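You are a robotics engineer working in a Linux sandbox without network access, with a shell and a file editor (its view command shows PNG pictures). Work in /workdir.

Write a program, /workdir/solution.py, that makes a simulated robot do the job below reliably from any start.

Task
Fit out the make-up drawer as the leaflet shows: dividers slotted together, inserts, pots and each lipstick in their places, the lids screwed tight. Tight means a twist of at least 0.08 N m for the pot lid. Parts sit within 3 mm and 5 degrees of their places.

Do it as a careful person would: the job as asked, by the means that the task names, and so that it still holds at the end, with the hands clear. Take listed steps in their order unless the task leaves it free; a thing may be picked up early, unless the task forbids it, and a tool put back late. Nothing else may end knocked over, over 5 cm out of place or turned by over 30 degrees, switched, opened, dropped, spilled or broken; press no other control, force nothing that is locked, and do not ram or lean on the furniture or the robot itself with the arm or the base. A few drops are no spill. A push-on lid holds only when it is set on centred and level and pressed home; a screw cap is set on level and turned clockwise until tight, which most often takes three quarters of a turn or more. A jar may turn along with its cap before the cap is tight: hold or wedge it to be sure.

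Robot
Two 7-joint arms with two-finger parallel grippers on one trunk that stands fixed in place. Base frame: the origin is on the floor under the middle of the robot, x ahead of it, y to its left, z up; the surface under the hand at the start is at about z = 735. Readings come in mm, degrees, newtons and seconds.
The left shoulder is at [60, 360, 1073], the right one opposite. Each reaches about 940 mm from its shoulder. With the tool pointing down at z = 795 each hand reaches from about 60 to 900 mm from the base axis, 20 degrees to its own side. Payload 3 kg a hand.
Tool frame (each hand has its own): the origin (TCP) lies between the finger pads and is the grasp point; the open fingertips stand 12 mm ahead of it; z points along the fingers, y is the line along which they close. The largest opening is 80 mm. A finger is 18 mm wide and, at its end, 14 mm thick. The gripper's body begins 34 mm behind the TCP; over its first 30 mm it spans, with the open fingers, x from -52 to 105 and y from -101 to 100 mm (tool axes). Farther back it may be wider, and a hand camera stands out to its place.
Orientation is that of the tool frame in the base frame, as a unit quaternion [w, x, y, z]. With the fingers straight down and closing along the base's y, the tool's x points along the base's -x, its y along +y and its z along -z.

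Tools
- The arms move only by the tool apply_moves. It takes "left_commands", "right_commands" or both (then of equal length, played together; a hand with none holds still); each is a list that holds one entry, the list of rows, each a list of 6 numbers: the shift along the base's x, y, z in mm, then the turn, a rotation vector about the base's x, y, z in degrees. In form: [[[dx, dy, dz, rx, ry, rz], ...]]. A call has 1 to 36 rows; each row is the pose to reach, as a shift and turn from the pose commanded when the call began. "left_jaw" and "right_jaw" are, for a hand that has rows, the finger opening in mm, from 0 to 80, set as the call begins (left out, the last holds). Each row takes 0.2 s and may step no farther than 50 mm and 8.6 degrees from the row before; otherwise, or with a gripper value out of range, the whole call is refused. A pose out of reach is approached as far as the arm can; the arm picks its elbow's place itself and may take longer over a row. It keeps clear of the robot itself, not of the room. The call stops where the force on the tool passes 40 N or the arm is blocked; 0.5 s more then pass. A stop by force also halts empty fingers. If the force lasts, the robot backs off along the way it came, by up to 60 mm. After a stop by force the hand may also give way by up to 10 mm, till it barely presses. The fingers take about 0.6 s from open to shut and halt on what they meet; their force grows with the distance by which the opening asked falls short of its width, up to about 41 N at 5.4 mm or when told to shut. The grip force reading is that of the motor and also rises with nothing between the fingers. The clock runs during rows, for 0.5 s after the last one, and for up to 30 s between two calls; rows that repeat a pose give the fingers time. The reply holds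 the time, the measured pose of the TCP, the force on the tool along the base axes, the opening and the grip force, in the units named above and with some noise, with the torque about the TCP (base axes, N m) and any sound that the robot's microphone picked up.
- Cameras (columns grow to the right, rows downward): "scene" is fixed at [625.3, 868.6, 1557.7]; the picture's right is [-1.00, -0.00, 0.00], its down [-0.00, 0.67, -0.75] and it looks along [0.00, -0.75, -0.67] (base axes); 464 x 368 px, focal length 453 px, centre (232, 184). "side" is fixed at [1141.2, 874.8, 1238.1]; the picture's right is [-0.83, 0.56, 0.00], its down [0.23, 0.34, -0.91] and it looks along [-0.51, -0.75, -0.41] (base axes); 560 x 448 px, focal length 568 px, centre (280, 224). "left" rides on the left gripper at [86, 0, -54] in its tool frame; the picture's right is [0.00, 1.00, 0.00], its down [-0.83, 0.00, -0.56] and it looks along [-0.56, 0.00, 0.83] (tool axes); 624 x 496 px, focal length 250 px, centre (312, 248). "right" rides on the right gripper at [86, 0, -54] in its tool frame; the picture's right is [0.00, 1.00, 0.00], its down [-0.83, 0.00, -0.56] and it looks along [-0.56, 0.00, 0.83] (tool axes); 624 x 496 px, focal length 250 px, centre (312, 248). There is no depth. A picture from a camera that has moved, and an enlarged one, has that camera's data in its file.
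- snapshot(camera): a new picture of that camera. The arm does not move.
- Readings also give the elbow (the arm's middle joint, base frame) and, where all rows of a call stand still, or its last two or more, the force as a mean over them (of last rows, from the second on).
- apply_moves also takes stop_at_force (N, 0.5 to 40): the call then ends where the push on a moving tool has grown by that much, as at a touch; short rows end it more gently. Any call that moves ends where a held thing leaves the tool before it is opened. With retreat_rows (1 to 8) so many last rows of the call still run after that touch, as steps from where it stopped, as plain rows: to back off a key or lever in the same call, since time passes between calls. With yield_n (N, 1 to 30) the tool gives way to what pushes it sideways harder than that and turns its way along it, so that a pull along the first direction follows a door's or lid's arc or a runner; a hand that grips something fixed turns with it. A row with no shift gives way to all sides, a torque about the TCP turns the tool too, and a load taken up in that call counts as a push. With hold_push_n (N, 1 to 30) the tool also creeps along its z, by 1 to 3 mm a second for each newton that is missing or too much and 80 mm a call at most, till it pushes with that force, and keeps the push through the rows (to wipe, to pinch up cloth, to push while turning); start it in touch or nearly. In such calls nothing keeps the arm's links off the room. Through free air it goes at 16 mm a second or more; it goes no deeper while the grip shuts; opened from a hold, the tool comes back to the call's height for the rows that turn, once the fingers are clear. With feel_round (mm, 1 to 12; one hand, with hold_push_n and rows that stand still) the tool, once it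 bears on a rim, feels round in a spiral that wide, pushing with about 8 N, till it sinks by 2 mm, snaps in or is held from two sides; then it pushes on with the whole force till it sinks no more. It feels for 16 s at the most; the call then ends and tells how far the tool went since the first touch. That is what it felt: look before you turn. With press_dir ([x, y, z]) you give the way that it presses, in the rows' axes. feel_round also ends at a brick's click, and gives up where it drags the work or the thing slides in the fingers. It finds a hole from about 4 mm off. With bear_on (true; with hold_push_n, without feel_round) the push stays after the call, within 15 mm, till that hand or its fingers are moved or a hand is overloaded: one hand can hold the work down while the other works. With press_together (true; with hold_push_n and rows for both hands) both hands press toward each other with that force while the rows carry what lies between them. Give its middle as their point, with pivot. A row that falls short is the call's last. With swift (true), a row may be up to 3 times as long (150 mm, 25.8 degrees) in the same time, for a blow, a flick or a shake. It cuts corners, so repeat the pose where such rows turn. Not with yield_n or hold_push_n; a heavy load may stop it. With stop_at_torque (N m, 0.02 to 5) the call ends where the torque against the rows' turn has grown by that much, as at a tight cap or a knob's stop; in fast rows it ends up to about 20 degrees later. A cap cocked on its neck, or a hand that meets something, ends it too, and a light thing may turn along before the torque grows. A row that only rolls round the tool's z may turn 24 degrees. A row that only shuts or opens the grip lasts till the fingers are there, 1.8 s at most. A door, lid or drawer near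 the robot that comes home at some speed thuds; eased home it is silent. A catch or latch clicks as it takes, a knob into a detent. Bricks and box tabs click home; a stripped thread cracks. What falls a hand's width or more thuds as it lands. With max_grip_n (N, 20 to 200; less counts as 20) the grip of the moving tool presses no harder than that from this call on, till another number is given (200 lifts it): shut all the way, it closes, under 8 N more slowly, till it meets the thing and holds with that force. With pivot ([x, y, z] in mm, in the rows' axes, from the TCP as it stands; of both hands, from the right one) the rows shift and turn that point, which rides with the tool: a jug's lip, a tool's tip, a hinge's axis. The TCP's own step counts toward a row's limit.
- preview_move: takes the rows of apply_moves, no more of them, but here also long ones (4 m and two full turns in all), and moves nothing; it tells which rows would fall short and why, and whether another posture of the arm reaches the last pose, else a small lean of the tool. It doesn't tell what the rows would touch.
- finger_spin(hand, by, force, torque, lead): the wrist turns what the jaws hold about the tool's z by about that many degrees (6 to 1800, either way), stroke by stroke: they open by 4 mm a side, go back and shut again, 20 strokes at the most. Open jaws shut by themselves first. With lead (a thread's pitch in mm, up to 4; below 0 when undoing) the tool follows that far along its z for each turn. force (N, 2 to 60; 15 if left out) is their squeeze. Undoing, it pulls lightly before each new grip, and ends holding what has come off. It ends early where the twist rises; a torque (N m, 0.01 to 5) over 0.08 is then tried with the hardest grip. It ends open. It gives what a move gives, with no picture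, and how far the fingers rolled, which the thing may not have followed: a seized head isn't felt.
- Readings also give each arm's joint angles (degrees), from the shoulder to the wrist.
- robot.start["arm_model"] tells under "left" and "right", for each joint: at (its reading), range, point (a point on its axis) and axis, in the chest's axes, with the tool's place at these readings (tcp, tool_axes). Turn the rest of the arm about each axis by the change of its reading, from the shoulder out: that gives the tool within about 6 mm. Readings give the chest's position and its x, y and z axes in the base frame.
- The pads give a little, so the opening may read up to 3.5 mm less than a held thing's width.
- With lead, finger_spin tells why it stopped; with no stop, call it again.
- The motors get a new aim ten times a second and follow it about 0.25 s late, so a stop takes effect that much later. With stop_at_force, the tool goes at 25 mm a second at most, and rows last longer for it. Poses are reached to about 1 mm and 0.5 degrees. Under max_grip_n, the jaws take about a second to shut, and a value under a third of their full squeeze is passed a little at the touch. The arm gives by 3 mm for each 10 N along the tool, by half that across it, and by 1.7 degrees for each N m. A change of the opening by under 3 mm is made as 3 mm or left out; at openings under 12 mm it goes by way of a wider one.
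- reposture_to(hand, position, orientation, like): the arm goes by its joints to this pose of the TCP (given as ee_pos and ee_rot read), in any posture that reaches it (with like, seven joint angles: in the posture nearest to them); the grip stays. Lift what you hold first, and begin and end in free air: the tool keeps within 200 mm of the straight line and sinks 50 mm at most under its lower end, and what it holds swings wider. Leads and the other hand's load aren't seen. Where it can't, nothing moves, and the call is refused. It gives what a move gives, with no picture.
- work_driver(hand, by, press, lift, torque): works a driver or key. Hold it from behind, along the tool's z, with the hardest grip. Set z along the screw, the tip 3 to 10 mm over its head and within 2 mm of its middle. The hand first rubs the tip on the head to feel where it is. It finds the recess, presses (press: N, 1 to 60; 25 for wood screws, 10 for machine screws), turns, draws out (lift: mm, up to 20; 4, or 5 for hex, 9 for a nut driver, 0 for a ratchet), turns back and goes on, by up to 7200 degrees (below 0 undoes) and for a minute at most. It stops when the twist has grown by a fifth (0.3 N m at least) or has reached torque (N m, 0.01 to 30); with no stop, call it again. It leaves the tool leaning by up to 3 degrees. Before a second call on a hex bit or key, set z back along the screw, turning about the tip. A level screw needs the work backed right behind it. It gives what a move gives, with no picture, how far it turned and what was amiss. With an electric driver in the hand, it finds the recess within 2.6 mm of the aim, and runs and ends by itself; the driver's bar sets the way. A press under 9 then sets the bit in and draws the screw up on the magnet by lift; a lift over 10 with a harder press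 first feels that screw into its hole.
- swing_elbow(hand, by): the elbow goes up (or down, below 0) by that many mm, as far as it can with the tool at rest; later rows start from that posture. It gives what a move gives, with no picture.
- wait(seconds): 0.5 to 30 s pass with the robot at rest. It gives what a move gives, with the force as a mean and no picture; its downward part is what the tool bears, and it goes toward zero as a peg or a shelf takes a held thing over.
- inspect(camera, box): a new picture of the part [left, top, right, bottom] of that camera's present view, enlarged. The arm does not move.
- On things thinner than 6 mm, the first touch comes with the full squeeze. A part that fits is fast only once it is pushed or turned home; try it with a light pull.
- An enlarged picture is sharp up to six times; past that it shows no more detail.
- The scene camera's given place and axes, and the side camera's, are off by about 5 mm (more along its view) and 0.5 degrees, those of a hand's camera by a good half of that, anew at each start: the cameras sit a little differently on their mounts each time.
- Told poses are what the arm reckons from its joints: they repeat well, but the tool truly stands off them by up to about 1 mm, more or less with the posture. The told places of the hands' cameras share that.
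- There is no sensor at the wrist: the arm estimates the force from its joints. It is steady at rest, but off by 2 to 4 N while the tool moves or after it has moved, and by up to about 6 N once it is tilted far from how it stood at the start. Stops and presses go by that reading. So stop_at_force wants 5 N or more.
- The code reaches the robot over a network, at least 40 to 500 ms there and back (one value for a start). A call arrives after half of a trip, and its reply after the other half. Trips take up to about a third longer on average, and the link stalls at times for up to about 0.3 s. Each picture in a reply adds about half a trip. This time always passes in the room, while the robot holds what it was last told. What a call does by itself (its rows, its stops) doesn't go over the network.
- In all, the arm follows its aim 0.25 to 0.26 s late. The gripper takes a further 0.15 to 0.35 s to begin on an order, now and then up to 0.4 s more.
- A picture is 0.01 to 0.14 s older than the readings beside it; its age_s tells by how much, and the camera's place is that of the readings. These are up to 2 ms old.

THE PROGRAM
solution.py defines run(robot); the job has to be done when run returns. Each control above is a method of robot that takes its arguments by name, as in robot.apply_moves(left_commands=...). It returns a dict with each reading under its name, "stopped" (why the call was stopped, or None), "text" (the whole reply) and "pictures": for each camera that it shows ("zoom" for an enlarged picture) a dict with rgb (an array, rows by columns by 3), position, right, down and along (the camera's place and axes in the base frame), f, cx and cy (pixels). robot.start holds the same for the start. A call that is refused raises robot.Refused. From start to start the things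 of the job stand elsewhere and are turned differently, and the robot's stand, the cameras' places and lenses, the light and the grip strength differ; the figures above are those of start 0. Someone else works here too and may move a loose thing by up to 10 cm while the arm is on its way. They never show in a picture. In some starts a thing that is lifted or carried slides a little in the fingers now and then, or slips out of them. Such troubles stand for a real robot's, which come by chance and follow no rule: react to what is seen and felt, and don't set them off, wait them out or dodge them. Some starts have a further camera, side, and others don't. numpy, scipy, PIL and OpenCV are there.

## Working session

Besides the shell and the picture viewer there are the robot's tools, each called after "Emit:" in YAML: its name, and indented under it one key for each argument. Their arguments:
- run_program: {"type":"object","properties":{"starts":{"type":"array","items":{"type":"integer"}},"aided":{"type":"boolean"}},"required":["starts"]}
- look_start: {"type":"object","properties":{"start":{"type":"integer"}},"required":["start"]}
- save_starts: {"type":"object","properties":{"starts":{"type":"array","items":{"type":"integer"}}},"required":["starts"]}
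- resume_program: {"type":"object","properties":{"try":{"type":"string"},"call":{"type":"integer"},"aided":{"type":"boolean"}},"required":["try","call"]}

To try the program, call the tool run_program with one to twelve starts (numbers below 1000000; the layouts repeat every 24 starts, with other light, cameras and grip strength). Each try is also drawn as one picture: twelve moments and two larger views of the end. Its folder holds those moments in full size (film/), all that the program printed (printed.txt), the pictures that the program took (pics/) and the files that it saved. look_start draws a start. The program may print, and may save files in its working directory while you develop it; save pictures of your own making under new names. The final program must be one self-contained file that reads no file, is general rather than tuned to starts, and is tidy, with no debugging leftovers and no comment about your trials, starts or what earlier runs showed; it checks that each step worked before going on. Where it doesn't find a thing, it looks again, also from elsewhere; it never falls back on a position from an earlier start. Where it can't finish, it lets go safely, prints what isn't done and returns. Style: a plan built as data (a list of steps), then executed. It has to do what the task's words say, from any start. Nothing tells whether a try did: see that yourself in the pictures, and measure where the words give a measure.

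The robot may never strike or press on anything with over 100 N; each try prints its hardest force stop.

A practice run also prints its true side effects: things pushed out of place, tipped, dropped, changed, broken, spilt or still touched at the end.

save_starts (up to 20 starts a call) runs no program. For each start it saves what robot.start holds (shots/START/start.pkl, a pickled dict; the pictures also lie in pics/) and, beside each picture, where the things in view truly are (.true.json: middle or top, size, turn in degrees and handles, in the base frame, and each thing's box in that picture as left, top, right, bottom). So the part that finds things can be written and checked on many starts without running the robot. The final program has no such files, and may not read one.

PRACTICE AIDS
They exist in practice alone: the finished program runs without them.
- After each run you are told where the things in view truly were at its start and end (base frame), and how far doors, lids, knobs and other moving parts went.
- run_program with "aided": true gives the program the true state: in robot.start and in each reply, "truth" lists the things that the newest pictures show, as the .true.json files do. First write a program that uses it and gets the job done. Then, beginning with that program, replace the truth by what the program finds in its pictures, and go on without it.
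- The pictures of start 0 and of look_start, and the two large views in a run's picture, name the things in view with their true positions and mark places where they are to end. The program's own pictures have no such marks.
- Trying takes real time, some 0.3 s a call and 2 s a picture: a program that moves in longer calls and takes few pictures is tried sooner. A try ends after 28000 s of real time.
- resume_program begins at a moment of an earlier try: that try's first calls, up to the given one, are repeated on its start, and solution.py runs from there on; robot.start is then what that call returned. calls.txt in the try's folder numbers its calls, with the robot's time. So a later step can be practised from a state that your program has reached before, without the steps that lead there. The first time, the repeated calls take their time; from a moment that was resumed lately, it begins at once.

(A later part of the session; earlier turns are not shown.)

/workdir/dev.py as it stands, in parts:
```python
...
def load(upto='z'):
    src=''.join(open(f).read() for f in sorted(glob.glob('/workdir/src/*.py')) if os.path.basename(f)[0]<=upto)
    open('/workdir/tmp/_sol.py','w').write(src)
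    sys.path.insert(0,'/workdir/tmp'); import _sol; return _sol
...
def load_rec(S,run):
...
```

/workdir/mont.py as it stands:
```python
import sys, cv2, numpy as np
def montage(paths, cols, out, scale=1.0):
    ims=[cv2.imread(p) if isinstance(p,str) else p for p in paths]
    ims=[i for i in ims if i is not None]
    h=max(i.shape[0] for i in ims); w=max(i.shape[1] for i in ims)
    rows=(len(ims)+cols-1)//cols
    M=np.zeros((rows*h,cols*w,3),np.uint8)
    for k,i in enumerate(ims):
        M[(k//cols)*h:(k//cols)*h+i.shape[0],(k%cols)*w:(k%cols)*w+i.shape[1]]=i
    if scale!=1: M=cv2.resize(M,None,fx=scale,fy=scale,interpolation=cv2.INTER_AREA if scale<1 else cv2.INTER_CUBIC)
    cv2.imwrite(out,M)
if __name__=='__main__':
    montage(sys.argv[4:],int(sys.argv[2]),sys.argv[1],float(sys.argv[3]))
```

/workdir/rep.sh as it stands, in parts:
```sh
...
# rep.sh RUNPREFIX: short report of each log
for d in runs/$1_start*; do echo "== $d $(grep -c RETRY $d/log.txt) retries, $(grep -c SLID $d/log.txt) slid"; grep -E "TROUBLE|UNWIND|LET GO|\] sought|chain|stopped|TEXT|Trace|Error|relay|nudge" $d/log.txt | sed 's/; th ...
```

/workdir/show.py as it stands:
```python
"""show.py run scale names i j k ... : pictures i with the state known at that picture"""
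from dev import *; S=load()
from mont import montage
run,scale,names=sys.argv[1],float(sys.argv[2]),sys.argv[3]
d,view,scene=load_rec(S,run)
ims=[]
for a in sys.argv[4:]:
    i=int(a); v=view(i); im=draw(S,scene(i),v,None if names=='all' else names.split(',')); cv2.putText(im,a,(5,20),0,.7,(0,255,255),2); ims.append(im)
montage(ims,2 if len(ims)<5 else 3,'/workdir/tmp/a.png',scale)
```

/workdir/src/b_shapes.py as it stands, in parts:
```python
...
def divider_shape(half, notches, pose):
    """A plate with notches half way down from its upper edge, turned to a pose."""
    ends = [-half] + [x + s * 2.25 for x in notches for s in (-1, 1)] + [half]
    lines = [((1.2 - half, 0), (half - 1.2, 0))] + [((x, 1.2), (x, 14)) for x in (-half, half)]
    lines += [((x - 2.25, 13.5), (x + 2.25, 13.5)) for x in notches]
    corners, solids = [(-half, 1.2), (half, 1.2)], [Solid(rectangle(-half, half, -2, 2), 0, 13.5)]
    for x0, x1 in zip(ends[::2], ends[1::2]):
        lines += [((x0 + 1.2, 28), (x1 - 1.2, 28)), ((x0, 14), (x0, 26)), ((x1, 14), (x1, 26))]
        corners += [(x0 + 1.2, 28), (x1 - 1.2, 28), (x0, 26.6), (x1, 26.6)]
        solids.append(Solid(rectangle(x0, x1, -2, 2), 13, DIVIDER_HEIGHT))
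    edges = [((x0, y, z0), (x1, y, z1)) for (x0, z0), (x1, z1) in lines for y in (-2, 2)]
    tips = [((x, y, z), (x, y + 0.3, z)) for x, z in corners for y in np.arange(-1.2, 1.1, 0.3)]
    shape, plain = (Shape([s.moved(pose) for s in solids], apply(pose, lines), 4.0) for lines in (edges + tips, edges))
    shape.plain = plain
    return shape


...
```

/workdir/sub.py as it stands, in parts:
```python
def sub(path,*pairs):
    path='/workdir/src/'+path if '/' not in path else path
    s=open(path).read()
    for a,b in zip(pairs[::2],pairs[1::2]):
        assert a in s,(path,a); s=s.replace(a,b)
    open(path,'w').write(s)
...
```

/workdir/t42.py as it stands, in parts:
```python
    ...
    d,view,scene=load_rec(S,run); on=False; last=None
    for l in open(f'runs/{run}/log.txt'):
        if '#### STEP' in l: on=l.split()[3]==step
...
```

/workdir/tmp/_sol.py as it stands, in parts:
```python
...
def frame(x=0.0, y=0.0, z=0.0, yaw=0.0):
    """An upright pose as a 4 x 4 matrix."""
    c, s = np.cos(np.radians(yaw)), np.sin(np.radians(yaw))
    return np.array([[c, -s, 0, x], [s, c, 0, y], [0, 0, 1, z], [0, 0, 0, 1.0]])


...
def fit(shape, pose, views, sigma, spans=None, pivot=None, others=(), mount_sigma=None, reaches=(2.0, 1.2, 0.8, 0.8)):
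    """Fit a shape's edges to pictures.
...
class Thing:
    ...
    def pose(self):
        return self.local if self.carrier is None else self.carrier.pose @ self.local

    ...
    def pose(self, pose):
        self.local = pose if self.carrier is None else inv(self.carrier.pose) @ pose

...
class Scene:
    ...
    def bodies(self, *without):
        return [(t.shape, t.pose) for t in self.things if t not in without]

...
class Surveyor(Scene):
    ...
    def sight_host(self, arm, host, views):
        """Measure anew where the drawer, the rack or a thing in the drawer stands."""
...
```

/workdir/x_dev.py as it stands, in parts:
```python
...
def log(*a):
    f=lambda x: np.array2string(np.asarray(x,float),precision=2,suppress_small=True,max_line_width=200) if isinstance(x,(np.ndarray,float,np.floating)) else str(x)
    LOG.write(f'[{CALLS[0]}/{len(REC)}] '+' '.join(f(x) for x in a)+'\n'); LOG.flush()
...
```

```bash
cd /workdir && grep -E "load|rim|TROUBLE|STEP|miss|relook|grip|down|way" runs/051_start21/log.txt | sed -n 1,110p | cut -c1-190
```

```text
[2/0] #### STEP 0 drawer survey_table cpu 0 MB 104 1
[75/22] #### STEP 1 back long divider fit_in cpu 31 MB 329 100
[78/22] way short divider left cost 4.01 at [-12.92   0.    25.11] pitch 14 stretch [660] 13. None None
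[80/23] relook short divider [-0.17 -0.11  0.   -0.   -0.   -0.02] 1. 153
[83/25] relook short divider [-0.12 -0.04 -0.   -0.   -0.   -0.01] 1. 147
[85/25] grip short divider [-0.17  0.14  0.05 -0.15  0.08  0.35]
[91/26] way long divider left cost 4.23 at [-45.    0.   23.3] pitch 0 stretch [692, 663] 13. 13 0.
[93/27] relook long divider [ 0.04 -0.05  0.    0.   -0.   -0.13] 0.9 300
[96/29] relook long divider [-0.09 -0.07  0.   -0.   -0.   -0.09] 0.89 281
[97/29] grip long divider [ 0.8   0.16  0.38  0.07 -0.03 -0.11]
[103/31] load  [-0.27 -0.31  0.08 -0.02 -0.13  0.09] 0.92 0.6 295 3.3
[106/31] rim True 0.4 [-2.  -0.9  1.9]
[109/33] load  [-0.05  0.06  0.46 -0.03 -0.06 -0.01] 0.94 0.6 295 3.3
[109/33] miss [0.97 8.79 3.52] [ 0.97  8.69  3.44 -0.01 -0.04 -0.04]
[112/35] load  [-0.19  0.06  0.53 -0.03  0.   -0.02] 0.94 0.6 294 3.3
[112/35] miss [0.84 0.53 0.14] [-0.84  0.39 -0.06 -0.03  0.04 -0.06]
[115/37] load  [-0.18  0.09  0.47 -0.02  0.01  0.02] 0.91 0.62 290 3.3
[115/37] miss [0.34 0.49 0.13] [ 0.34 -0.45 -0.04 -0.01  0.04 -0.02]
[116/37] down 0.24 [-0.59 -0.48  0.24 -0.04 -0.   -0.09] [-1.5 -1.4  1.2]
[125/39] #### STEP 2 front long divider fit_in cpu 34 MB 330 157
[126/39] way long divider left cost 5.66 at [-45.    0.   23.3] pitch 0 stretch [704, 605] 13. 13 6.
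[128/40] relook long divider [-0.07  0.07  0.   -0.   -0.   -0.08] 0.88 285
[131/42] relook long divider [-0.04  0.05 -0.   -0.    0.   -0.  ] 0.95 279
[132/42] grip long divider [ 0.51 -0.13 -0.14 -0.22  0.07  0.26]
[138/44] load  [-1.7  -0.35  0.57 -0.01  0.06  0.1 ] 0.79 0.58 274 3.3
[141/44] rim True 0.11 [0.1 0.4 0.9]
[144/46] load  [ 1.    0.04 -0.18 -0.03 -0.02 -0.01] 0.93 0.59 296 3.3
[144/46] miss [1.38 9.74 3.72] [ 1.38  9.53  3.6  -0.05 -0.05  0.1 ]
[147/48] load  [ 0.31  0.    0.18 -0.02  0.09 -0.03] 0.87 0.58 296 3.3
[147/48] miss [0.83 0.25 0.2 ] [-0.82 -0.05  0.02 -0.03  0.08  0.09]
[150/50] load  [ 0.92  0.01 -0.2  -0.03  0.09 -0.05] 0.9 0.59 296 3.3
[150/50] miss [1.09 0.36 0.65] [ 1.09  0.23 -0.47 -0.04  0.08  0.06]
[153/52] load  [ 0.56  0.05  0.17 -0.02  0.08 -0.02] 0.89 0.59 296 3.3
[153/52] miss [0.82 0.52 1.12] [-0.82 -0.3   0.92 -0.02  0.09  0.1 ]
[156/54] load  [-0.34  0.07  0.32 -0.06  0.13  0.  ] 0.88 0.58 272 3.3
[156/54] miss [0.24 0.44 0.28] [-0.24 -0.18  0.01 -0.07  0.12  0.12]
[157/54] down -0.49 [-1.11 -0.17  5.51 -0.12  0.1   0.06] [-1.3 -1.   1.7]
[166/56] #### STEP 3 left short divider fit_in cpu 36 MB 330 198
[167/56] way short divider left cost 2.7 at [-12.46   0.    24.31] pitch 7 stretch [672, 610] 13. 13 15.
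[169/57] relook short divider [-0.65 -0.    0.    0.   -0.    0.1 ] 0.99 153
[172/59] relook short divider [-0.03 -0.03  0.   -0.    0.    0.04] 1. 148
[173/59] grip short divider [-0.55  0.39  0.48  0.11 -0.07 -0.12]
[179/61] load  [-1.95 -0.32 -0.02  0.01 -0.08 -0.01] 0.96 0.64 192 3.3
[182/61] rim False -8.34 [ 1.  -0.7  2.7]
[182/61] TROUBLE left short divider the short divider did not meet the rim
[188/63] load SLID [ 1.45 -0.26  0.   -0.02 -0.07  0.08] 0.88 0.57 [-0.39 -0.28  0.99 -0.03 -5.56  0.  ] 0.99 0.61 182 3.3
[192/65] load  [-0.09 -0.02 -0.   -0.02 -0.01  0.01] 0.97 0.64 180 3.3
[192/65] miss [0.24 1.01 0.8 ] [ 0.24 -0.98  0.5  -0.15  0.17  0.02]
[195/67] load  [-0.01 -0.02  0.01 -0.02  0.    0.01] 0.98 0.64 182 3.3
[195/67] miss [0.52 0.27 0.8 ] [ 0.52  0.13  0.32 -0.12  0.28  0.08]
[198/69] load  [-0.02 -0.03  0.   -0.02  0.01 -0.01] 0.98 0.63 184 3.3
[198/69] miss [0.31 0.32 1.06] [-0.31  0.24 -0.54  0.27 -0.3  -0.05]
[199/69] down 1.77 [ 0.81  0.95  1.76  0.34 -0.86 -0.  ] [-2.9 -0.6  4.8]
[203/69] #### STEP 3 left short divider fit_in cpu 38 MB 330 231
[204/69] way short divider left cost 2.72 at [-12.46   0.    24.31] pitch 7 stretch [672, 609] 13. 13 15.
[206/70] relook short divider [ 1.27  0.19  0.   -0.    0.    0.01] 1. 150
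[209/72] relook short divider [-1.05  0.04  0.   -0.   -0.   -0.01] 0.99 147
[210/72] grip short divider [ 0.32  0.78 -0.22  0.01  0.22  0.06]
[216/74] load  [-1.02 -0.31  0.02 -0.03  0.05  0.02] 0.99 0.66 200 3.3
[219/74] rim True -0.75 [ 0.  -0.3  0.4]
[222/76] load  [-0.03 -0.03 -0.04 -0.01 -0.1   0.  ] 0.96 0.66 210 3.3
[222/76] miss [0.68 8.15 3.44] [ 0.67  8.    3.27  0.08 -0.09 -0.09]
[225/78] load  [-0.09  0.   -0.02 -0.   -0.06 -0.  ] 0.95 0.68 210 3.3
[225/78] miss [0.06 0.32 0.67] [ 0.06 -0.22  0.62  0.11  0.03 -0.06]
[226/78] down -0.22 [-0.62  0.19 14.78  0.14  0.15 -0.19] [ 0.4 -1.6  0.6]
[234/80] #### STEP 4 middle short divider fit_in cpu 39 MB 330 258
[235/80] way short divider left cost 3.08 at [-12.46   0.    24.31] pitch 7 stretch [681, 587] 13. 13 15.
[237/81] relook short divider [-0.12 -0.1   0.   -0.   -0.   -0.07] 0.95 152
[240/83] relook short divider [-0.12 -0.03  0.   -0.   -0.   -0.03] 1. 148
[241/83] grip short divider [ 0.15 -0.02 -0.08  0.28  0.19 -0.06]
[247/85] load  [-2.94 -0.37 -0.07 -0.01  0.04  0.08] 0.8 0.56 180 3.3
[250/85] rim False -9.44 [ 0.7 -0.3  1.3]
[250/85] TROUBLE middle short divider the short divider did not meet the rim
[256/87] load SLID [ 1.05 -0.21  0.01 -0.04 -0.03 -0.  ] 0.75 0.53 [-0.52 -0.25 -2.8  -0.03 -5.73  0.04] 0.99 0.58 186 3.3
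[260/89] load  [ 0.   -0.09  0.03 -0.04  0.01 -0.03] 0.98 0.66 189 3.3
[260/89] miss [0.06 0.53 0.81] [-0.06 -0.42  0.27 -0.13  0.32 -0.06]
[263/91] load  [-0.01 -0.06  0.03 -0.03  0.01 -0.03] 1. 0.66 186 3.3
[263/91] miss [0.67 0.07 0.83] [ 0.67  0.    0.33  0.24 -0.29 -0.04]
[266/93] load  [-0.01 -0.06  0.03 -0.03  0.01 -0.03] 0.99 0.66 186 3.3
[266/93] miss [0.29 0.3  0.64] [-0.29  0.25 -0.11 -0.13  0.31 -0.03]
[267/93] down -0.52 [-0.12  0.66 -0.53 -0.12  0.31 -0.  ] [-2.  -0.7  5.7]
[270/93] #### STEP 4 middle short divider fit_in cpu 41 MB 330 288
[271/93] way short divider left cost 2.73 at [-12.46   0.    24.31] pitch 7 stretch [673, 587] 13. 13 15.
[273/94] relook short divider [ 0.13  0.1   0.   -0.   -0.    0.04] 1. 150
[276/96] relook short divider [-0.02  0.04  0.   -0.   -0.   -0.01] 1. 147
[277/96] grip short divider [ 0.57  0.84  0.44 -0.22  0.02  0.03]
[283/98] load  [-2.49 -0.3  -0.02  0.   -0.01  0.01] 0.94 0.69 194 3.3
[286/98] rim False -9.13 [0.  0.9 1.4]
[286/98] TROUBLE middle short divider the short divider did not meet the rim
[292/100] load  [ 0.78 -0.26 -0.03 -0.01 -0.03  0.02] 0.89 0.55 213 3.3
[296/102] load SLID [-1.44 -0.31 -0.11 -0.01 -0.05  0.04] 0.88 0.57 [-0.65 -0.29 -1.94 -0.02 -3.24 -0.01] 0.99 0.61 196 3.3
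[296/102] miss [0.16 0.79 6.33] [-0.02 -0.52 -1.09 -0.   -3.08  0.16]
[299/104] load  [ 0.11  0.02 -0.03 -0.02 -0.07 -0.01] 1. 0.61 196 3.3
[299/104] miss [0.27 0.65 0.35] [ 0.26  0.48 -0.13 -0.09 -0.13  0.1 ]
[302/106] load  [ 0.2  -0.01 -0.03 -0.01 -0.08 -0.02] 0.98 0.6 196 3.3
[302/106] miss [0.65 0.65 0.26] [-0.64 -0.51  0.03 -0.09 -0.13  0.08]
[305/108] load  [ 0.03 -0.03 -0.03 -0.02 -0.04 -0.03] 1. 0.6 196 3.3
[305/108] miss [0.29 0.25 0.36] [ 0.28 -0.1   0.2  -0.1  -0.09  0.09]
[306/108] down 0.94 [ 0.63  0.43  0.94 -0.06 -0.15  0.06] [-1.7 -1.7  5.4]
[310/108] #### STEP 4 middle short divider fit_in cpu 43 MB 330 324
[311/108] way short divider left cost 2.76 at [-12.46   0.    24.31] pitch 7 stretch [674, 587] 13. 13 15.
[313/109] relook short divider [ 0.7   0.06  0.   -0.   -0.    0.02] 1. 150
[316/111] relook short divider [ 0.01  0.01  0.   -0.   -0.   -0.04] 0.99 138
[317/111] grip short divider [ 0.06  0.48 -0.36  0.07 -0.04 -0.03]
[323/113] load  [-2.98 -0.34  0.01 -0.02  0.08  0.03] 0.91 0.69 185 3.3
[326/113] rim False -9.23 [ 0.6 -1.5  1.3]
[326/113] TROUBLE middle short divider the short divider did not meet the rim
[332/115] load SLID [ 0.36 -0.23  0.01  0.01 -0.06  0.06] 0.85 0.53 [-1.08 -0.26  0.4  -0.01 -4.77  0.03] 0.97 0.57 186 3.3
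[336/117] load  [-0.03 -0.05  0.   -0.01 -0.02 -0.03] 0.99 0.62 186 3.3
[336/117] miss [0.1  0.94 0.88] [-0.1  -0.76  0.62 -0.25  0.15 -0.11]
```

```bash
cd /workdir && for s in 22 24 31 33; do echo == $s; grep -E "\] load|\] rim|TROUBLE|STEP|RETRY" runs/051_start$s/log.txt | sed 's/  */ /g' | cut -c1-110 | awk '/STEP 3/{f=1} f' | head -40; done
```

```text
== 22
[152/48] #### STEP 3 left short divider fit_in cpu 35 MB 329 180
[165/53] load [-0.93 0.24 -0.01 -0.02 0.06 -0.05] 0.98 0.58 194 3.6
[168/53] rim True -0.15 [-0.8 0.9 0.6]
[171/55] load [ 0.15 -0.05 0.02 -0.02 -0.08 -0.04] 0.98 0.6 208 3.6
[174/57] load [ 0.07 -0.05 0.06 -0.05 0.05 -0.01] 0.97 0.61 212 3.6
[183/59] #### STEP 4 middle short divider fit_in cpu 36 MB 329 210
[196/64] load [ 0.03 0.26 0.04 -0.03 0.09 -0.08] 0.98 0.6 206 3.6
[199/64] rim True -0.12 [-1.5 -1. -0.3]
[202/66] load [ 0.03 -0.02 0.06 -0.03 -0.08 0.03] 0.96 0.63 213 3.6
[205/68] load [-0.06 -0.01 0.06 -0.02 0.01 0.06] 0.92 0.62 212 3.6
[214/70] #### STEP 5 right short divider fit_in cpu 37 MB 329 238
[227/75] load [ 0.14 0.31 -0. -0.03 -0.03 -0.06] 0.96 0.57 202 3.6
[230/75] rim True 0.21 [-0.2 1. -0.8]
[233/77] load [ 0.05 0.03 -0.02 -0.02 -0.08 0.01] 1. 0.6 202 3.6
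[236/79] load [ 0.01 -0.09 0.05 -0.03 0.01 -0.03] 0.99 0.64 202 3.6
== 24
[153/48] #### STEP 3 left short divider fit_in cpu 35 MB 332 192
[166/53] load [0.29 0.15 0.09 0.02 0.06 0.12] 0.97 0.65 188 3.5
[169/53] rim True -1.12 [ 0.9 -0.4 1.5]
[172/55] load [-0.2 0.03 -0.09 -0. -0.11 -0.02] 0.97 0.68 191 3.5
[175/57] load [-0.34 0.01 -0.1 -0.01 -0.1 -0.04] 0.99 0.68 189 3.5
[176/57] RETRY
[186/57] rim False -9.57 [ 2.3 -1.4 0.5]
[186/57] TROUBLE left short divider the short divider did not meet the rim
[192/59] load SLID [-0.36 0.41 0.07 -0.03 0.03 0.27] 0.44 0.34 [ 0.09 -0.48 2.95 -0.05 6.17 -0.37] 0.81 0.51 1
[196/61] load SLID [ 0.03 0.27 -0.03 -0.01 0.05 0.16] 0.8 0.5 [ 0.2 0.3 -3.7 0.01 4.25 0.14] 0.93 0.61 158 3.6
[199/63] load [-0.06 -0.02 -0.04 -0.03 -0.1 0.02] 0.9 0.59 153 3.6
[202/65] load [-0.05 -0.03 -0.04 -0.01 -0.09 0.04] 0.95 0.6 155 3.6
[205/67] load [-0. -0.04 -0.03 -0.02 -0.1 0.01] 0.93 0.61 154 3.6
[208/69] load [-0.01 -0.02 -0.02 -0.03 -0.06 0.02] 0.96 0.6 152 3.6
[212/69] #### STEP 3 left short divider fit_in cpu 38 MB 332 264
[225/74] load [0.38 0.21 0.04 0.02 0. 0.12] 0.98 0.64 188 3.5
[228/74] rim True -1.28 [ 1.5 -1.3 -0.1]
[231/76] load [-0.14 0. -0.06 -0. -0.05 0.02] 0.99 0.7 195 3.5
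[234/78] load [-0.18 0.04 -0.03 0.02 -0.03 0.02] 0.99 0.69 196 3.5
[243/80] #### STEP 4 middle short divider fit_in cpu 39 MB 332 294
[256/85] load [ 0.28 0.27 0.02 0.01 -0.01 0.16] 0.91 0.65 188 3.5
[259/85] rim True 0.3 [ 1.7 -0.9 0. ]
[262/87] load [ 0.04 -0. -0.03 -0. -0.01 0.01] 1. 0.67 186 3.5
[265/89] load [-0.05 0.02 -0. 0.01 0.05 -0.02] 1. 0.69 184 3.5
[268/91] load [-0.05 0.02 -0. 0.03 0.04 -0.02] 1. 0.68 184 3.5
[277/93] #### STEP 5 right short divider fit_in cpu 40 MB 332 328
[290/98] load [ 0.07 0.27 0.04 0.04 -0.07 0.11] 0.91 0.66 211 3.5
[293/98] rim True 0.43 [ 0. 0.5 -0.3]
[296/100] load [ 0.09 0.15 0.08 0.02 -0.08 0.01] 0.96 0.73 222 3.5
[299/102] load [ 0.01 0.12 0.08 0.04 -0.02 0.03] 0.96 0.75 224 3.5
[302/104] load [-0.02 0.14 0.11 0.05 -0.02 0.04] 0.92 0.75 225 3.5
[305/106] load [-0. 0.13 0.09 0.02 -0.02 0.05] 0.96 0.75 225 3.5
[308/108] load [-0.06 0.19 0.11 0.04 -0.04 0.07] 0.91 0.75 226 3.5
[311/110] load [-0.02 0.15 0.11 0.01 -0.03 0.06] 0.91 0.75 226 3.5
== 31
[183/64] #### STEP 3 left short divider fit_in cpu 34 MB 330 244
[196/69] load [-0.25 0.02 0. 0.04 0.01 0.06] 0.98 0.67 204 3.5
[199/69] rim True 0.04 [-1.5 -2.2 1.5]
[202/71] load [-0.01 0.13 0.07 0.31 -0.02 0.05] 1. 0.73 256 3.5
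[205/73] load [-0.04 0.12 0.09 0.35 0.03 0.01] 0.99 0.75 255 3.5
[208/75] load [-0.03 0.13 0.09 0.34 0.03 0.02] 1. 0.75 256 3.5
[217/77] #### STEP 4 middle short divider fit_in cpu 35 MB 330 280
[230/82] load [-0.87 0.02 0.03 0.34 -0.04 0.01] 0.96 0.79 228 3.1
[233/82] rim True 0.06 [ 0. -0.9 0.6]
[236/84] load [ 0.11 -0.08 0.01 0.27 -0.05 0.04] 0.94 0.76 236 3.1
[239/86] load [-1. -0.1 0.03 0.28 -0.07 0.05] 1. 0.82 220 3.1
[242/88] load [-2.09 -0.07 0.04 0.27 0.06 0.05] 0.98 0.8 208 3.1
[245/90] load [-0.02 -0.07 0.02 0.29 -0.05 0.03] 0.94 0.81 236 3.1
[248/92] load [-0.07 -0.08 0.03 0.28 -0.07 0.01] 0.98 0.8 236 3.1
[257/94] #### STEP 5 right short divider fit_in cpu 37 MB 330 321
[270/99] load [-1.35 0.06 0.05 0.33 -0.03 0.08] 0.94 0.75 202 3.1
[273/99] rim True 0.37 [ 0.6 -3.4 1. ]
[276/101] load [ 0.61 -0.04 0.05 0.24 -0.08 -0. ] 0.99 0.74 230 3.1
[279/103] load [-0.64 -0.03 0.06 0.26 0.01 0.01] 0.97 0.81 214 3.1
[282/105] load [ 0.53 -0.02 0.06 0.26 -0.09 0.01] 0.98 0.79 230 3.1
[285/107] load [ 0.55 -0.04 0.05 0.25 -0.08 0.01] 0.99 0.79 230 3.1
== 33
[144/48] #### STEP 3 left short divider fit_in cpu 34 MB 334 176
[157/53] load [ 0.19 0.07 -0.04 -0. -0.01 -0.02] 0.96 0.63 204 3.5
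[160/53] rim True 0.26 [-0.5 -1.3 2.9]
[163/55] load [-0.08 0.15 0.09 0. -0.08 0.06] 0.96 0.67 200 3.5
[166/57] load [-0.15 0.13 0.06 0.01 -0.06 0.07] 0.92 0.72 200 3.5
[175/59] #### STEP 4 middle short divider fit_in cpu 35 MB 334 204
[188/64] load [ 0.36 0.21 -0.05 0.01 0.03 0.05] 1. 0.7 197 3.5
[191/64] rim True -0.14 [-0.4 -2.1 1. ]
[194/66] load [-0.02 -0.01 -0. -0. -0.09 -0.08] 0.96 0.67 198 3.5
[197/68] load [-0.01 -0.05 -0.04 0.01 -0.01 -0.07] 0.92 0.72 197 3.5
[206/70] #### STEP 5 right short divider fit_in cpu 36 MB 334 231
[220/75] load [ 0.07 0.21 -0.06 0.03 -0.05 0.07] 0.96 0.69 178 3.5
[223/75] rim True -0.2 [-1. -1. 2.5]
[226/77] load [-0.13 0.13 -0.08 -0. -0.09 0. ] 0.92 0.7 180 3.5
[229/79] load [-0.07 0.16 -0.01 -0. -0.1 0.06] 0.92 0.72 183 3.5
```

```bash
cd /workdir && cat dev.py; python3 show.py 051_start21 1.0 "short divider" 59 60 83 84
```

```text
import glob,sys,pickle,os
def load(upto='z'):
    src=''.join(open(f).read() for f in sorted(glob.glob('/workdir/src/*.py')) if os.path.basename(f)[0]<=upto)
    open('/workdir/tmp/_sol.py','w').write(src)
    sys.path.insert(0,'/workdir/tmp'); import _sol; return _sol
import numpy as np, cv2
np.set_printoptions(precision=2,suppress=True,linewidth=200)
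def overlay(S,view,items,others=()):
    im=np.ascontiguousarray(view.rgb[...,::-1]).copy()
    for shape,pose in items:
        pr=S.Probe(view,shape,pose,1.0,others)
        if not pr.count: continue
        m,ok=pr.peaks(1.0)
        for uv,mm,o,sc in zip(pr.uv,m,ok,pr.scale):
            cv2.circle(im,tuple((uv*16).round().astype(int)),12,(0,255,0) if o and abs(mm/sc)<np.hypot(.45,.5/sc) else (0,0,255),-1,cv2.LINE_AA,4)
    return im
def load_views(S,path):
    out=[]
    for d in pickle.load(open(path,'rb')):
        T=d['told']; v=S.View(dict(rgb=d['rgb'],position=T[:3,3],right=T[:3,0],down=T[:3,1],along=T[:3,2],f=d['f'],cx=d['centre'][0]+.5,cy=d['centre'][1]+.5)); v.blockers=[(S.hand_shape(d['width']),d['tool'])]
        v.side=d['side']; out.append(v)
    return out
def calib(S,V,s,quiet=True):
    D=S.spot_drawer(S.View(pickle.load(open(f'/workdir/shots/{s%24}/start.pkl','rb'))['pictures']['scene'])).pose
    D=S.levelled(D,735)
    for side in ('left','right'):
        W=[v for v in V if v.side==side]
        if not W: continue
        f,m=S.calibrate(W,D)
        if not quiet: print(s,side,len(W),f.pose[:3,3],round(S.yaw_of(f.pose),2),round(f.score,2),S.untwist(m))
        D=f.pose; w=S.white_of(W,D)
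        for v in W: v.white=w
    return D
def mkview(S,d):
    T=d['told']; v=S.View(dict(rgb=d['rgb'],position=T[:3,3],right=T[:3,0],down=T[:3,1],along=T[:3,2],f=d['f'],cx=d['centre'][0]+.5,cy=d['centre'][1]+.5),None,d['white'])
    v.pose=d['pose']; v.blockers=[(S.hand_shape(d['width']),d['tool'])]; v.tool=d['tool']; return v
def load_survey(S,path):
    d=pickle.load(open(path,'rb')); return [mkview(S,x) for x in d['views']],d['drawer'],d['leaflet']
def load_rec(S,run):
    ns=S.__dict__
    if 'restore' not in ns:
        cwd=os.getcwd(); os.chdir('/workdir/tmp'); exec(open('/workdir/x_dev.py').read(),ns); os.chdir(cwd)
        ns['log']=lambda *a: print(*[np.round(x,2) if isinstance(x,(np.ndarray,float)) else x for x in a])
    d=pickle.load(open(f'/workdir/runs/{run}/rec.pkl','rb'))
    def view(i):
        r=dict(d['rec'][i]); r['rgb']=cv2.imdecode(r['jpg'],1); v=mkview(S,r); v.side=r['side']; return v
    def scene(i):
        st=d['rec'][i]['state'] if isinstance(i,int) else d['marks'][i][1]
        return S.restore(getattr(S,'Job',S.Handler),None,st)
    return d,view,scene
def draw(S,sc,v,names=None):
    im=np.ascontiguousarray(v.rgb[...,::-1]).copy()
    for t in sc.things:
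        if names and not any(n in t.kind.name for n in names): continue
        pr=S.Probe(v,t.shape,t.pose,1.0,sc.bodies(t))
        if not pr.count: continue
        m,ok=pr.peaks(1.0)
        for uv,mm,o,s_ in zip(pr.uv,m,ok,pr.scale):
            cv2.circle(im,tuple((uv*16).round().astype(int)),14,(0,255,0) if o and abs(mm/s_)<np.hypot(.45,.5/s_) else (0,0,255),-1,cv2.LINE_AA,4)
    return im
```

View /workdir/tmp/a.png

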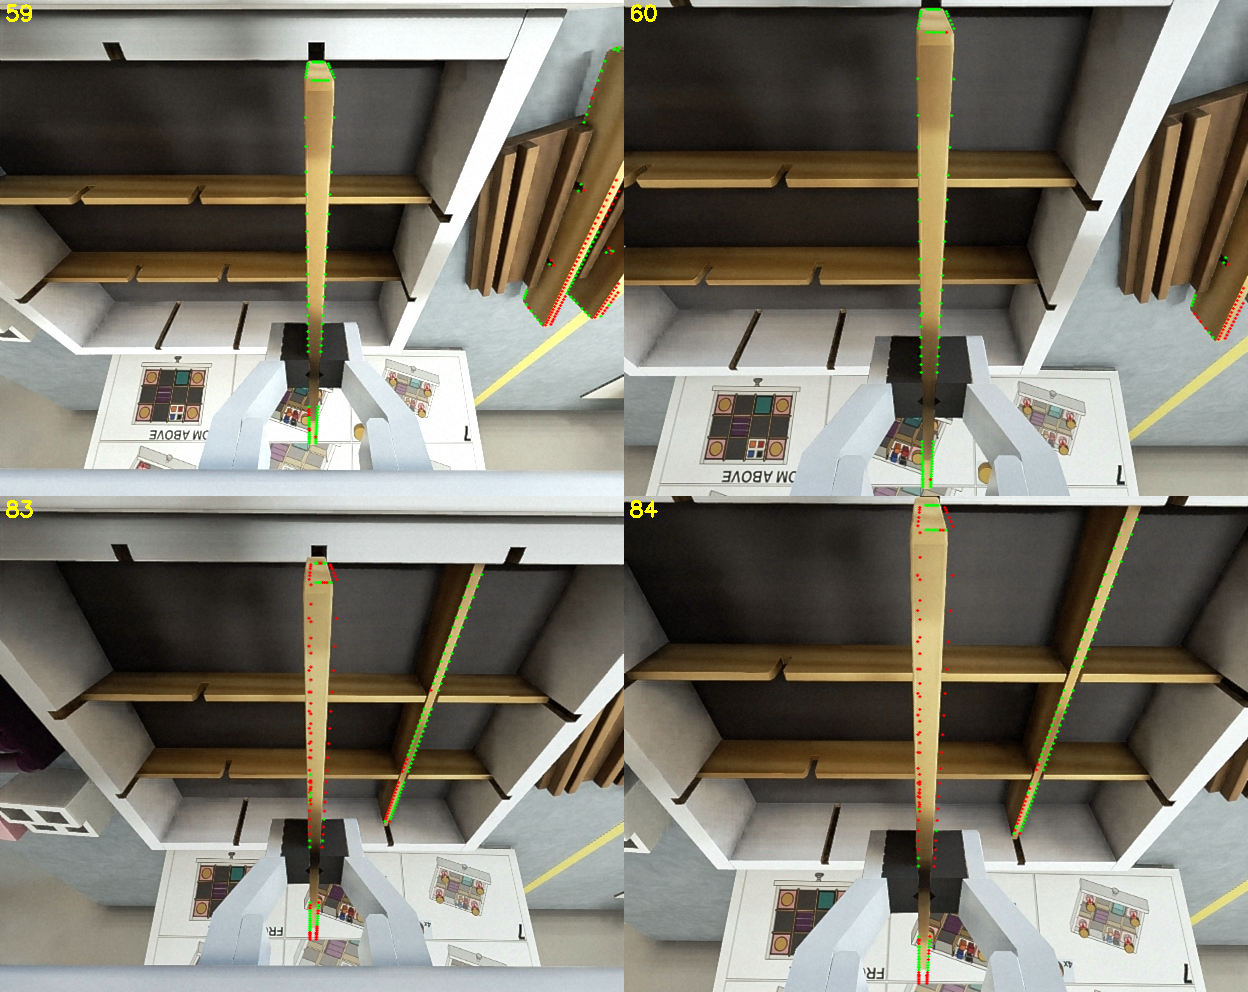

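```bash
cd /workdir && cat sub.py; cat > t44.py <<'EOF'
"""x consistency of dividers: rack relooks and in-hand views, expressed in the hand frame at the grasp"""
from dev import *; S=load(); import re
inv=np.linalg.inv
for run in sys.argv[1:]:
    d,view,scene=load_rec(S,run); S.log=lambda *a:None
    L=open(f'runs/{run}/log.txt').read().splitlines()
    row=[]; 
    for l in L:
        m=re.match(r'\[(\d+)/(\d+)\] (relook \w+ divider|load|grip|####)',l)
        if not m: continue
        n=int(m[2])
        if m[3]=='####':
            if row: print(run,name,' '.join(row))
            row=[]; ref=None; base=None
            if 'divider' not in l and 'drawer' not in l: break
            continue
        if m[3].startswith('relook'):
            sc=scene(n-1); v=view(n-1); arm=sc.arms[v.side=='right']
            C=[t for t in sc.things if t.kind in S.DIVIDERS and t.carrier is sc.rack and t.kind.name in m[3]]
            if not C: continue
            t=min(C,key=lambda t:abs((inv(t.pose)@v.tool)[1,3])); name=t.kind.name
            sc.sight_host(arm,sc.rack,[v])
            if ref is None: ref=t.pose
            xs=[]
            for dx in (-1.5,0,1.5):
                f=S.fit(t.shape,t.pose@S.frame(dx),[v],[2,.3,0,0,0,.2],[5,0,0,0,0,0],others=sc.bodies(t)); xs.append((inv(ref)@f.pose)[0,3])
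            row.append('R%.1f(%.1f)'%(np.median(xs),np.ptp(xs))); k=sc.things.index(t)
        elif m[3]=='grip' and ref is not None:
            st=d['rec'][n]['state']; 
            if not isinstance(st['things'][k][2],str): row=[]; ref=None; continue
            base=st['things'][k][1]; old=scene(n-1).things[k].pose
            # pose in hand of ref
            r=d['rec'][n]; gripped=st['gripped'][k]; 
            m2=re.findall(r'-?\d+\.\d*',l)
            last=[x for x in L if x.startswith('[') and 'relook' in x and f'/{n}]' in x][-1]
            # pose used at the grasp = old relook result
            sc=scene(n-1); t=sc.things[k]; v=view(n-1); sc.sight_host(sc.arms[v.side=='right'],sc.rack,[v])
            dx=float(re.findall(r'-?\d+\.\d*',last.split('divider')[1])[0]); used=(inv(ref)@t.pose)[0,3]+dx
            row.append('|')
        elif m[3]=='load' and base is not None and len(row)<9:
            V=[view(n-2),view(n-1)]; sc=scene(n-1); t=sc.things[k]
            if not isinstance(t.carrier,S.Arm): continue
            arm=t.carrier; start=V[-1].tool@d['rec'][n-1]['state']['gripped'][k]; first=V[-1].tool@gripped
            start=start@S.frame((inv(start)@first)[0,3])
            xs=[]
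            for dx in (-1,0,1):
                f=S.fit(t.shape,start@S.frame(dx),V,[1,.7,.3,.2,.2,.5],[2,0,0,0,0,0],None,sc.bodies(t)); xs.append((inv(first)@f.pose)[0,3]+used)
            row.append('H%.1f(%.1f)'%(np.median(xs),np.ptp(xs)))
    if row: print(run,name,' '.join(row))
EOF
python3 t44.py 051_start21 051_start22 051_start24 051_start31 051_start33 2>&1 | cut -c1-150
```

```text
def sub(path,*pairs):
    path='/workdir/src/'+path if '/' not in path else path
    s=open(path).read()
    for a,b in zip(pairs[::2],pairs[1::2]):
        assert a in s,(path,a); s=s.replace(a,b)
    open(path,'w').write(s)
def swap(path,start,end,new):
    """replace from marker start up to (not including) marker end (None: to the end)"""
    path='/workdir/src/'+path; s=open(path).read(); i=s.index(start); j=len(s) if end is None else s.index(end,i+1)
    open(path,'w').write(s[:i]+new+s[j:])
051_start21 long divider R0.0(0.0) R-0.3(0.0) | H-0.5(0.0) H-0.6(0.0) H-0.7(0.0) H-1.8(0.0)
051_start21 long divider R-0.1(0.0) R-0.1(0.0) | H-1.8(0.0) H-0.8(0.0) H-1.6(0.0) H-1.0(0.0) H-1.3(0.0) H-1.0(0.0)
051_start21 short divider R0.3(0.9) R-0.8(0.0) | H-2.7(1.8) H0.6(2.4) H0.9(0.0) H1.0(3.9) H1.0(2.2)
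051_start21 short divider R1.3(0.0) R0.5(1.1) | H-0.5(2.0) H-0.5(0.0) H-0.6(0.0)
051_start21 short divider R-0.1(0.0) R-0.2(0.0) | H-1.5(1.7) H0.9(0.0) H1.7(4.2) H1.7(4.2) H1.7(4.2)
051_start21 short divider R0.1(1.2) R0.2(0.0) | H-0.2(2.1) H1.0(0.0) H-1.2(1.3) H1.2(0.0) H1.1(0.0) H1.0(0.0)
051_start21 short divider R0.7(1.2) R0.9(0.0) | H0.0(2.1) H1.3(0.0) H1.8(0.0) H1.7(0.1) H1.8(0.0)
051_start21 short divider R1.6(1.2) R0.3(0.0) | H-0.3(1.8) H-0.1(0.0) H-0.2(0.0)
051_start21 short divider R1.0(1.2) R-0.2(0.0) | H-1.0(2.1) H0.5(0.0) H-2.1(2.3) H0.7(2.7) H1.0(0.0) H1.2(0.0)
051_start21 short divider R0.1(1.1) R0.3(0.0) | H-0.5(1.5) H1.2(0.0) H-1.2(1.5) H0.7(0.0) H0.5(1.7)
051_start21 short divider R0.5(1.1) R0.4(0.0) | H0.3(2.0) H0.4(0.0) H0.3(0.0) H-0.2(0.0) H0.3(0.0) H0.3(0.0)
051_start22 long divider R0.1(0.0) R0.4(0.0) | H0.1(0.0) H0.4(1.7) H0.1(0.0)
051_start22 long divider R-0.1(0.0) R-0.4(0.0) | H0.0(0.0) H0.2(0.0) H-0.0(0.0)
051_start22 short divider R2.2(0.0) R1.8(0.0) | H1.0(0.0) H1.2(0.0) H1.1(0.0)
051_start22 short divider R0.6(1.0) R-0.3(0.9) | H-0.5(0.0) H-0.5(0.0) H-0.6(0.0)
051_start22 short divider R-0.1(1.0) R0.6(0.0) | H0.2(0.0) H0.3(0.0) H0.2(0.0)
051_start24 long divider R0.1(0.0) R0.1(0.0) | H0.3(0.0) H0.3(0.0) H0.3(0.0)
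051_start24 long divider R-0.0(0.0) R-0.1(0.0) | H0.3(0.0) H0.4(0.0) H0.3(1.0)
051_start24 short divider R-0.2(2.0) R-0.8(1.8) | H-0.5(3.2) H-0.7(0.0) H-0.8(0.0) H-0.9(0.0) H-3.0(1.1) H-4.5(1.4)
051_start24 short divider R0.0(3.0) R-0.1(0.0) | H0.3(0.0) H0.2(0.0) H0.1(0.0)
051_start24 short divider R-0.0(2.0) R-0.4(0.0) | H-0.1(0.0) H-0.1(0.0) H-0.2(0.0) H-0.2(0.0)
051_start24 short divider R-0.2(0.2) R-0.1(0.0) | H-0.0(0.0) H0.1(0.0) H0.0(0.0) H-0.0(1.7) H0.0(1.6) H-0.1(1.6)
051_start31 long divider R0.0(0.0) R0.0(0.0) | H-0.1(0.0) H-0.1(0.0) H-1.0(0.0) H-0.1(1.6) H-2.0(0.7) H-1.1(1.4)
051_start31 long divider R0.0(0.0) R-0.1(0.0) | H-0.3(0.0) H-0.2(0.0) H-1.5(1.2)
051_start31 short divider R-0.1(0.0) R-0.1(0.0) | H-0.4(0.0) H-0.4(0.0) H-0.5(0.0) H-0.4(0.0)
051_start31 short divider R-0.3(0.0) R0.4(0.0) | H-0.5(0.0) H-0.4(0.0) H-1.3(0.1) H-0.5(2.1) H-0.5(0.0) H-0.5(0.0)
051_start31 short divider R-0.3(0.0) R0.1(0.0) | H-1.3(0.0) H-0.6(0.0) H-0.7(1.2) H-0.7(0.0) H-0.7(0.0)
051_start33 long divider R-0.0(0.0) R-0.1(0.0) | H-0.3(0.0) H-0.2(0.0) H-0.3(0.0)
051_start33 long divider R-0.0(0.0) R-0.1(0.0) | H0.1(0.0) H0.1(0.0) H0.0(0.0) H0.0(0.0) H0.0(0.0)
051_start33 short divider R0.0(0.0) R-0.2(0.0) | H-0.0(0.0) H-0.1(0.0) H-0.2(0.0)
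051_start33 short divider R-0.1(0.0) R-0.3(0.0) | H0.0(0.0) H0.1(0.0) H0.0(1.7)
051_start33 short divider R-0.1(2.5) R-0.3(0.0) | H-0.3(0.0) H-0.6(0.7) H-0.4(0.0)
```

```bash
cd /workdir && cp -r src tmp/src_v8 && python3 - <<'EOF'
from sub import *
sub('b_shapes.py',"corners, solids = [(-half, 1.2), (half, 1.2)], [","corners, solids = [(-half, 1.2), (half, 1.2), (1.2 - half, 0), (half - 1.2, 0)], [")
EOF
python3 t44.py 051_start21 051_start22 051_start24 051_start31 051_start33 2>&1 | cut -c1-150; python3 show.py 051_start21 1.0 "short divider" 56 58 69 71
```

```text
051_start21 long divider R0.0(0.0) R-0.4(0.0) | H-0.5(0.0) H-0.6(0.0) H-0.8(0.0) H-1.8(0.0)
051_start21 long divider R-0.1(0.0) R-0.1(0.0) | H-1.9(0.0) H-0.9(0.0) H-1.6(0.0) H-1.0(0.0) H-1.4(0.0) H-1.0(0.0)
051_start21 short divider R-0.4(0.0) R-0.6(0.0) | H-0.7(1.7) H0.8(2.5) H1.2(1.2) H0.0(0.4) H1.2(1.2)
051_start21 short divider R0.3(0.0) R0.5(0.0) | H-0.4(0.0) H-0.6(0.0) H-0.6(0.0)
051_start21 short divider R-0.1(0.0) R-0.1(0.0) | H-1.5(1.5) H0.9(0.0) H0.5(1.2) H0.4(1.2) H1.7(1.2)
051_start21 short divider R0.1(0.0) R0.2(0.0) | H-0.2(2.1) H1.0(0.0) H-1.3(1.4) H1.1(0.0) H1.2(0.0) H1.0(0.0)
051_start21 short divider R0.9(0.0) R1.1(0.0) | H0.3(2.2) H1.5(0.0) H2.0(1.5) H2.0(1.5) H2.0(1.5)
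051_start21 short divider R0.5(0.0) R0.3(0.0) | H-0.2(1.9) H-0.1(0.0) H-0.2(0.0)
051_start21 short divider R-0.2(0.0) R0.2(0.1) | H-0.9(2.0) H0.5(0.0) H-2.3(2.4) H-2.2(2.9) H1.0(0.0) H1.0(0.0)
051_start21 short divider R0.1(0.0) R0.2(0.0) | H-0.4(2.9) H1.2(2.3) H-1.3(1.5) H-1.2(1.8) H-1.2(1.7)
051_start21 short divider R0.4(0.0) R0.3(0.0) | H0.2(1.9) H0.3(0.0) H0.2(0.0) H-0.9(0.0) H0.2(0.0) H-0.9(0.0)
051_start22 long divider R0.1(0.0) R0.4(0.0) | H0.1(0.0) H0.3(1.7) H0.1(0.0)
051_start22 long divider R-0.1(0.0) R-0.5(0.0) | H0.0(0.0) H0.1(0.0) H-0.1(0.0)
051_start22 short divider R1.1(0.0) R1.9(0.0) | H-0.2(0.0) H1.3(0.0) H1.1(0.0)
051_start22 short divider R-0.1(0.0) R-0.3(0.0) | H-0.4(0.0) H-0.3(0.0) H-0.4(1.6)
051_start22 short divider R-0.1(0.0) R0.3(0.2) | H0.2(0.0) H0.3(0.0) H0.2(0.0)
051_start24 long divider R0.1(0.0) R0.1(0.0) | H0.3(0.0) H0.3(0.0) H0.3(0.0)
051_start24 long divider R-0.0(0.0) R-0.1(0.0) | H0.3(0.0) H0.4(0.0) H0.3(1.0)
051_start24 short divider R1.4(0.2) R-0.7(0.0) | H-0.4(0.0) H-0.6(0.0) H-0.8(0.0) H-0.9(0.0) H-3.0(1.1) H-0.0(0.0)
051_start24 short divider R1.4(1.3) R-0.1(0.0) | H0.3(0.0) H0.2(0.0) H0.1(0.0)
051_start24 short divider R0.4(0.0) R-0.3(1.4) | H-0.1(0.0) H-0.1(0.0) H-0.2(0.0) H-0.2(1.5)
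051_start24 short divider R-0.3(0.0) R-0.1(0.0) | H-0.7(0.3) H0.2(0.0) H0.1(0.0) H0.0(1.7) H0.0(1.7) H-0.0(1.6)
051_start31 long divider R0.0(0.0) R0.0(0.0) | H-0.1(0.0) H-0.1(0.0) H-1.0(0.0) H-0.1(1.6) H-2.0(0.7) H-1.1(1.4)
051_start31 long divider R0.0(0.0) R-0.1(0.0) | H-0.3(0.0) H-0.2(0.0) H-1.5(1.2)
051_start31 short divider R-0.1(0.0) R-0.1(0.0) | H-0.4(0.0) H-0.4(0.0) H-0.5(0.0) H-0.4(0.0)
051_start31 short divider R-0.2(0.0) R0.3(0.0) | H-0.5(0.0) H-0.4(0.0) H-1.5(0.0) H-0.5(2.1) H-0.5(0.0) H-0.5(0.0)
051_start31 short divider R-0.2(0.0) R0.0(0.0) | H-1.0(0.0) H-0.6(0.0) H-2.0(1.3) H-0.7(0.0) H-0.6(0.0)
051_start33 long divider R-0.1(0.0) R-0.2(0.0) | H-0.3(0.0) H-0.2(0.0) H-0.3(0.0)
051_start33 long divider R-0.0(0.0) R-0.1(0.0) | H0.1(0.0) H0.0(0.0) H0.0(0.0) H0.0(0.0) H-0.0(0.0)
051_start33 short divider R0.1(0.0) R-0.2(0.0) | H-0.1(0.0) H-0.1(0.0) H-0.1(0.0)
051_start33 short divider R-0.1(0.0) R-0.3(0.0) | H0.0(1.2) H0.0(0.0) H0.0(1.8)
051_start33 short divider R0.7(0.2) R-0.3(0.0) | H-0.3(0.0) H-0.6(0.0) H-0.4(0.0)
```

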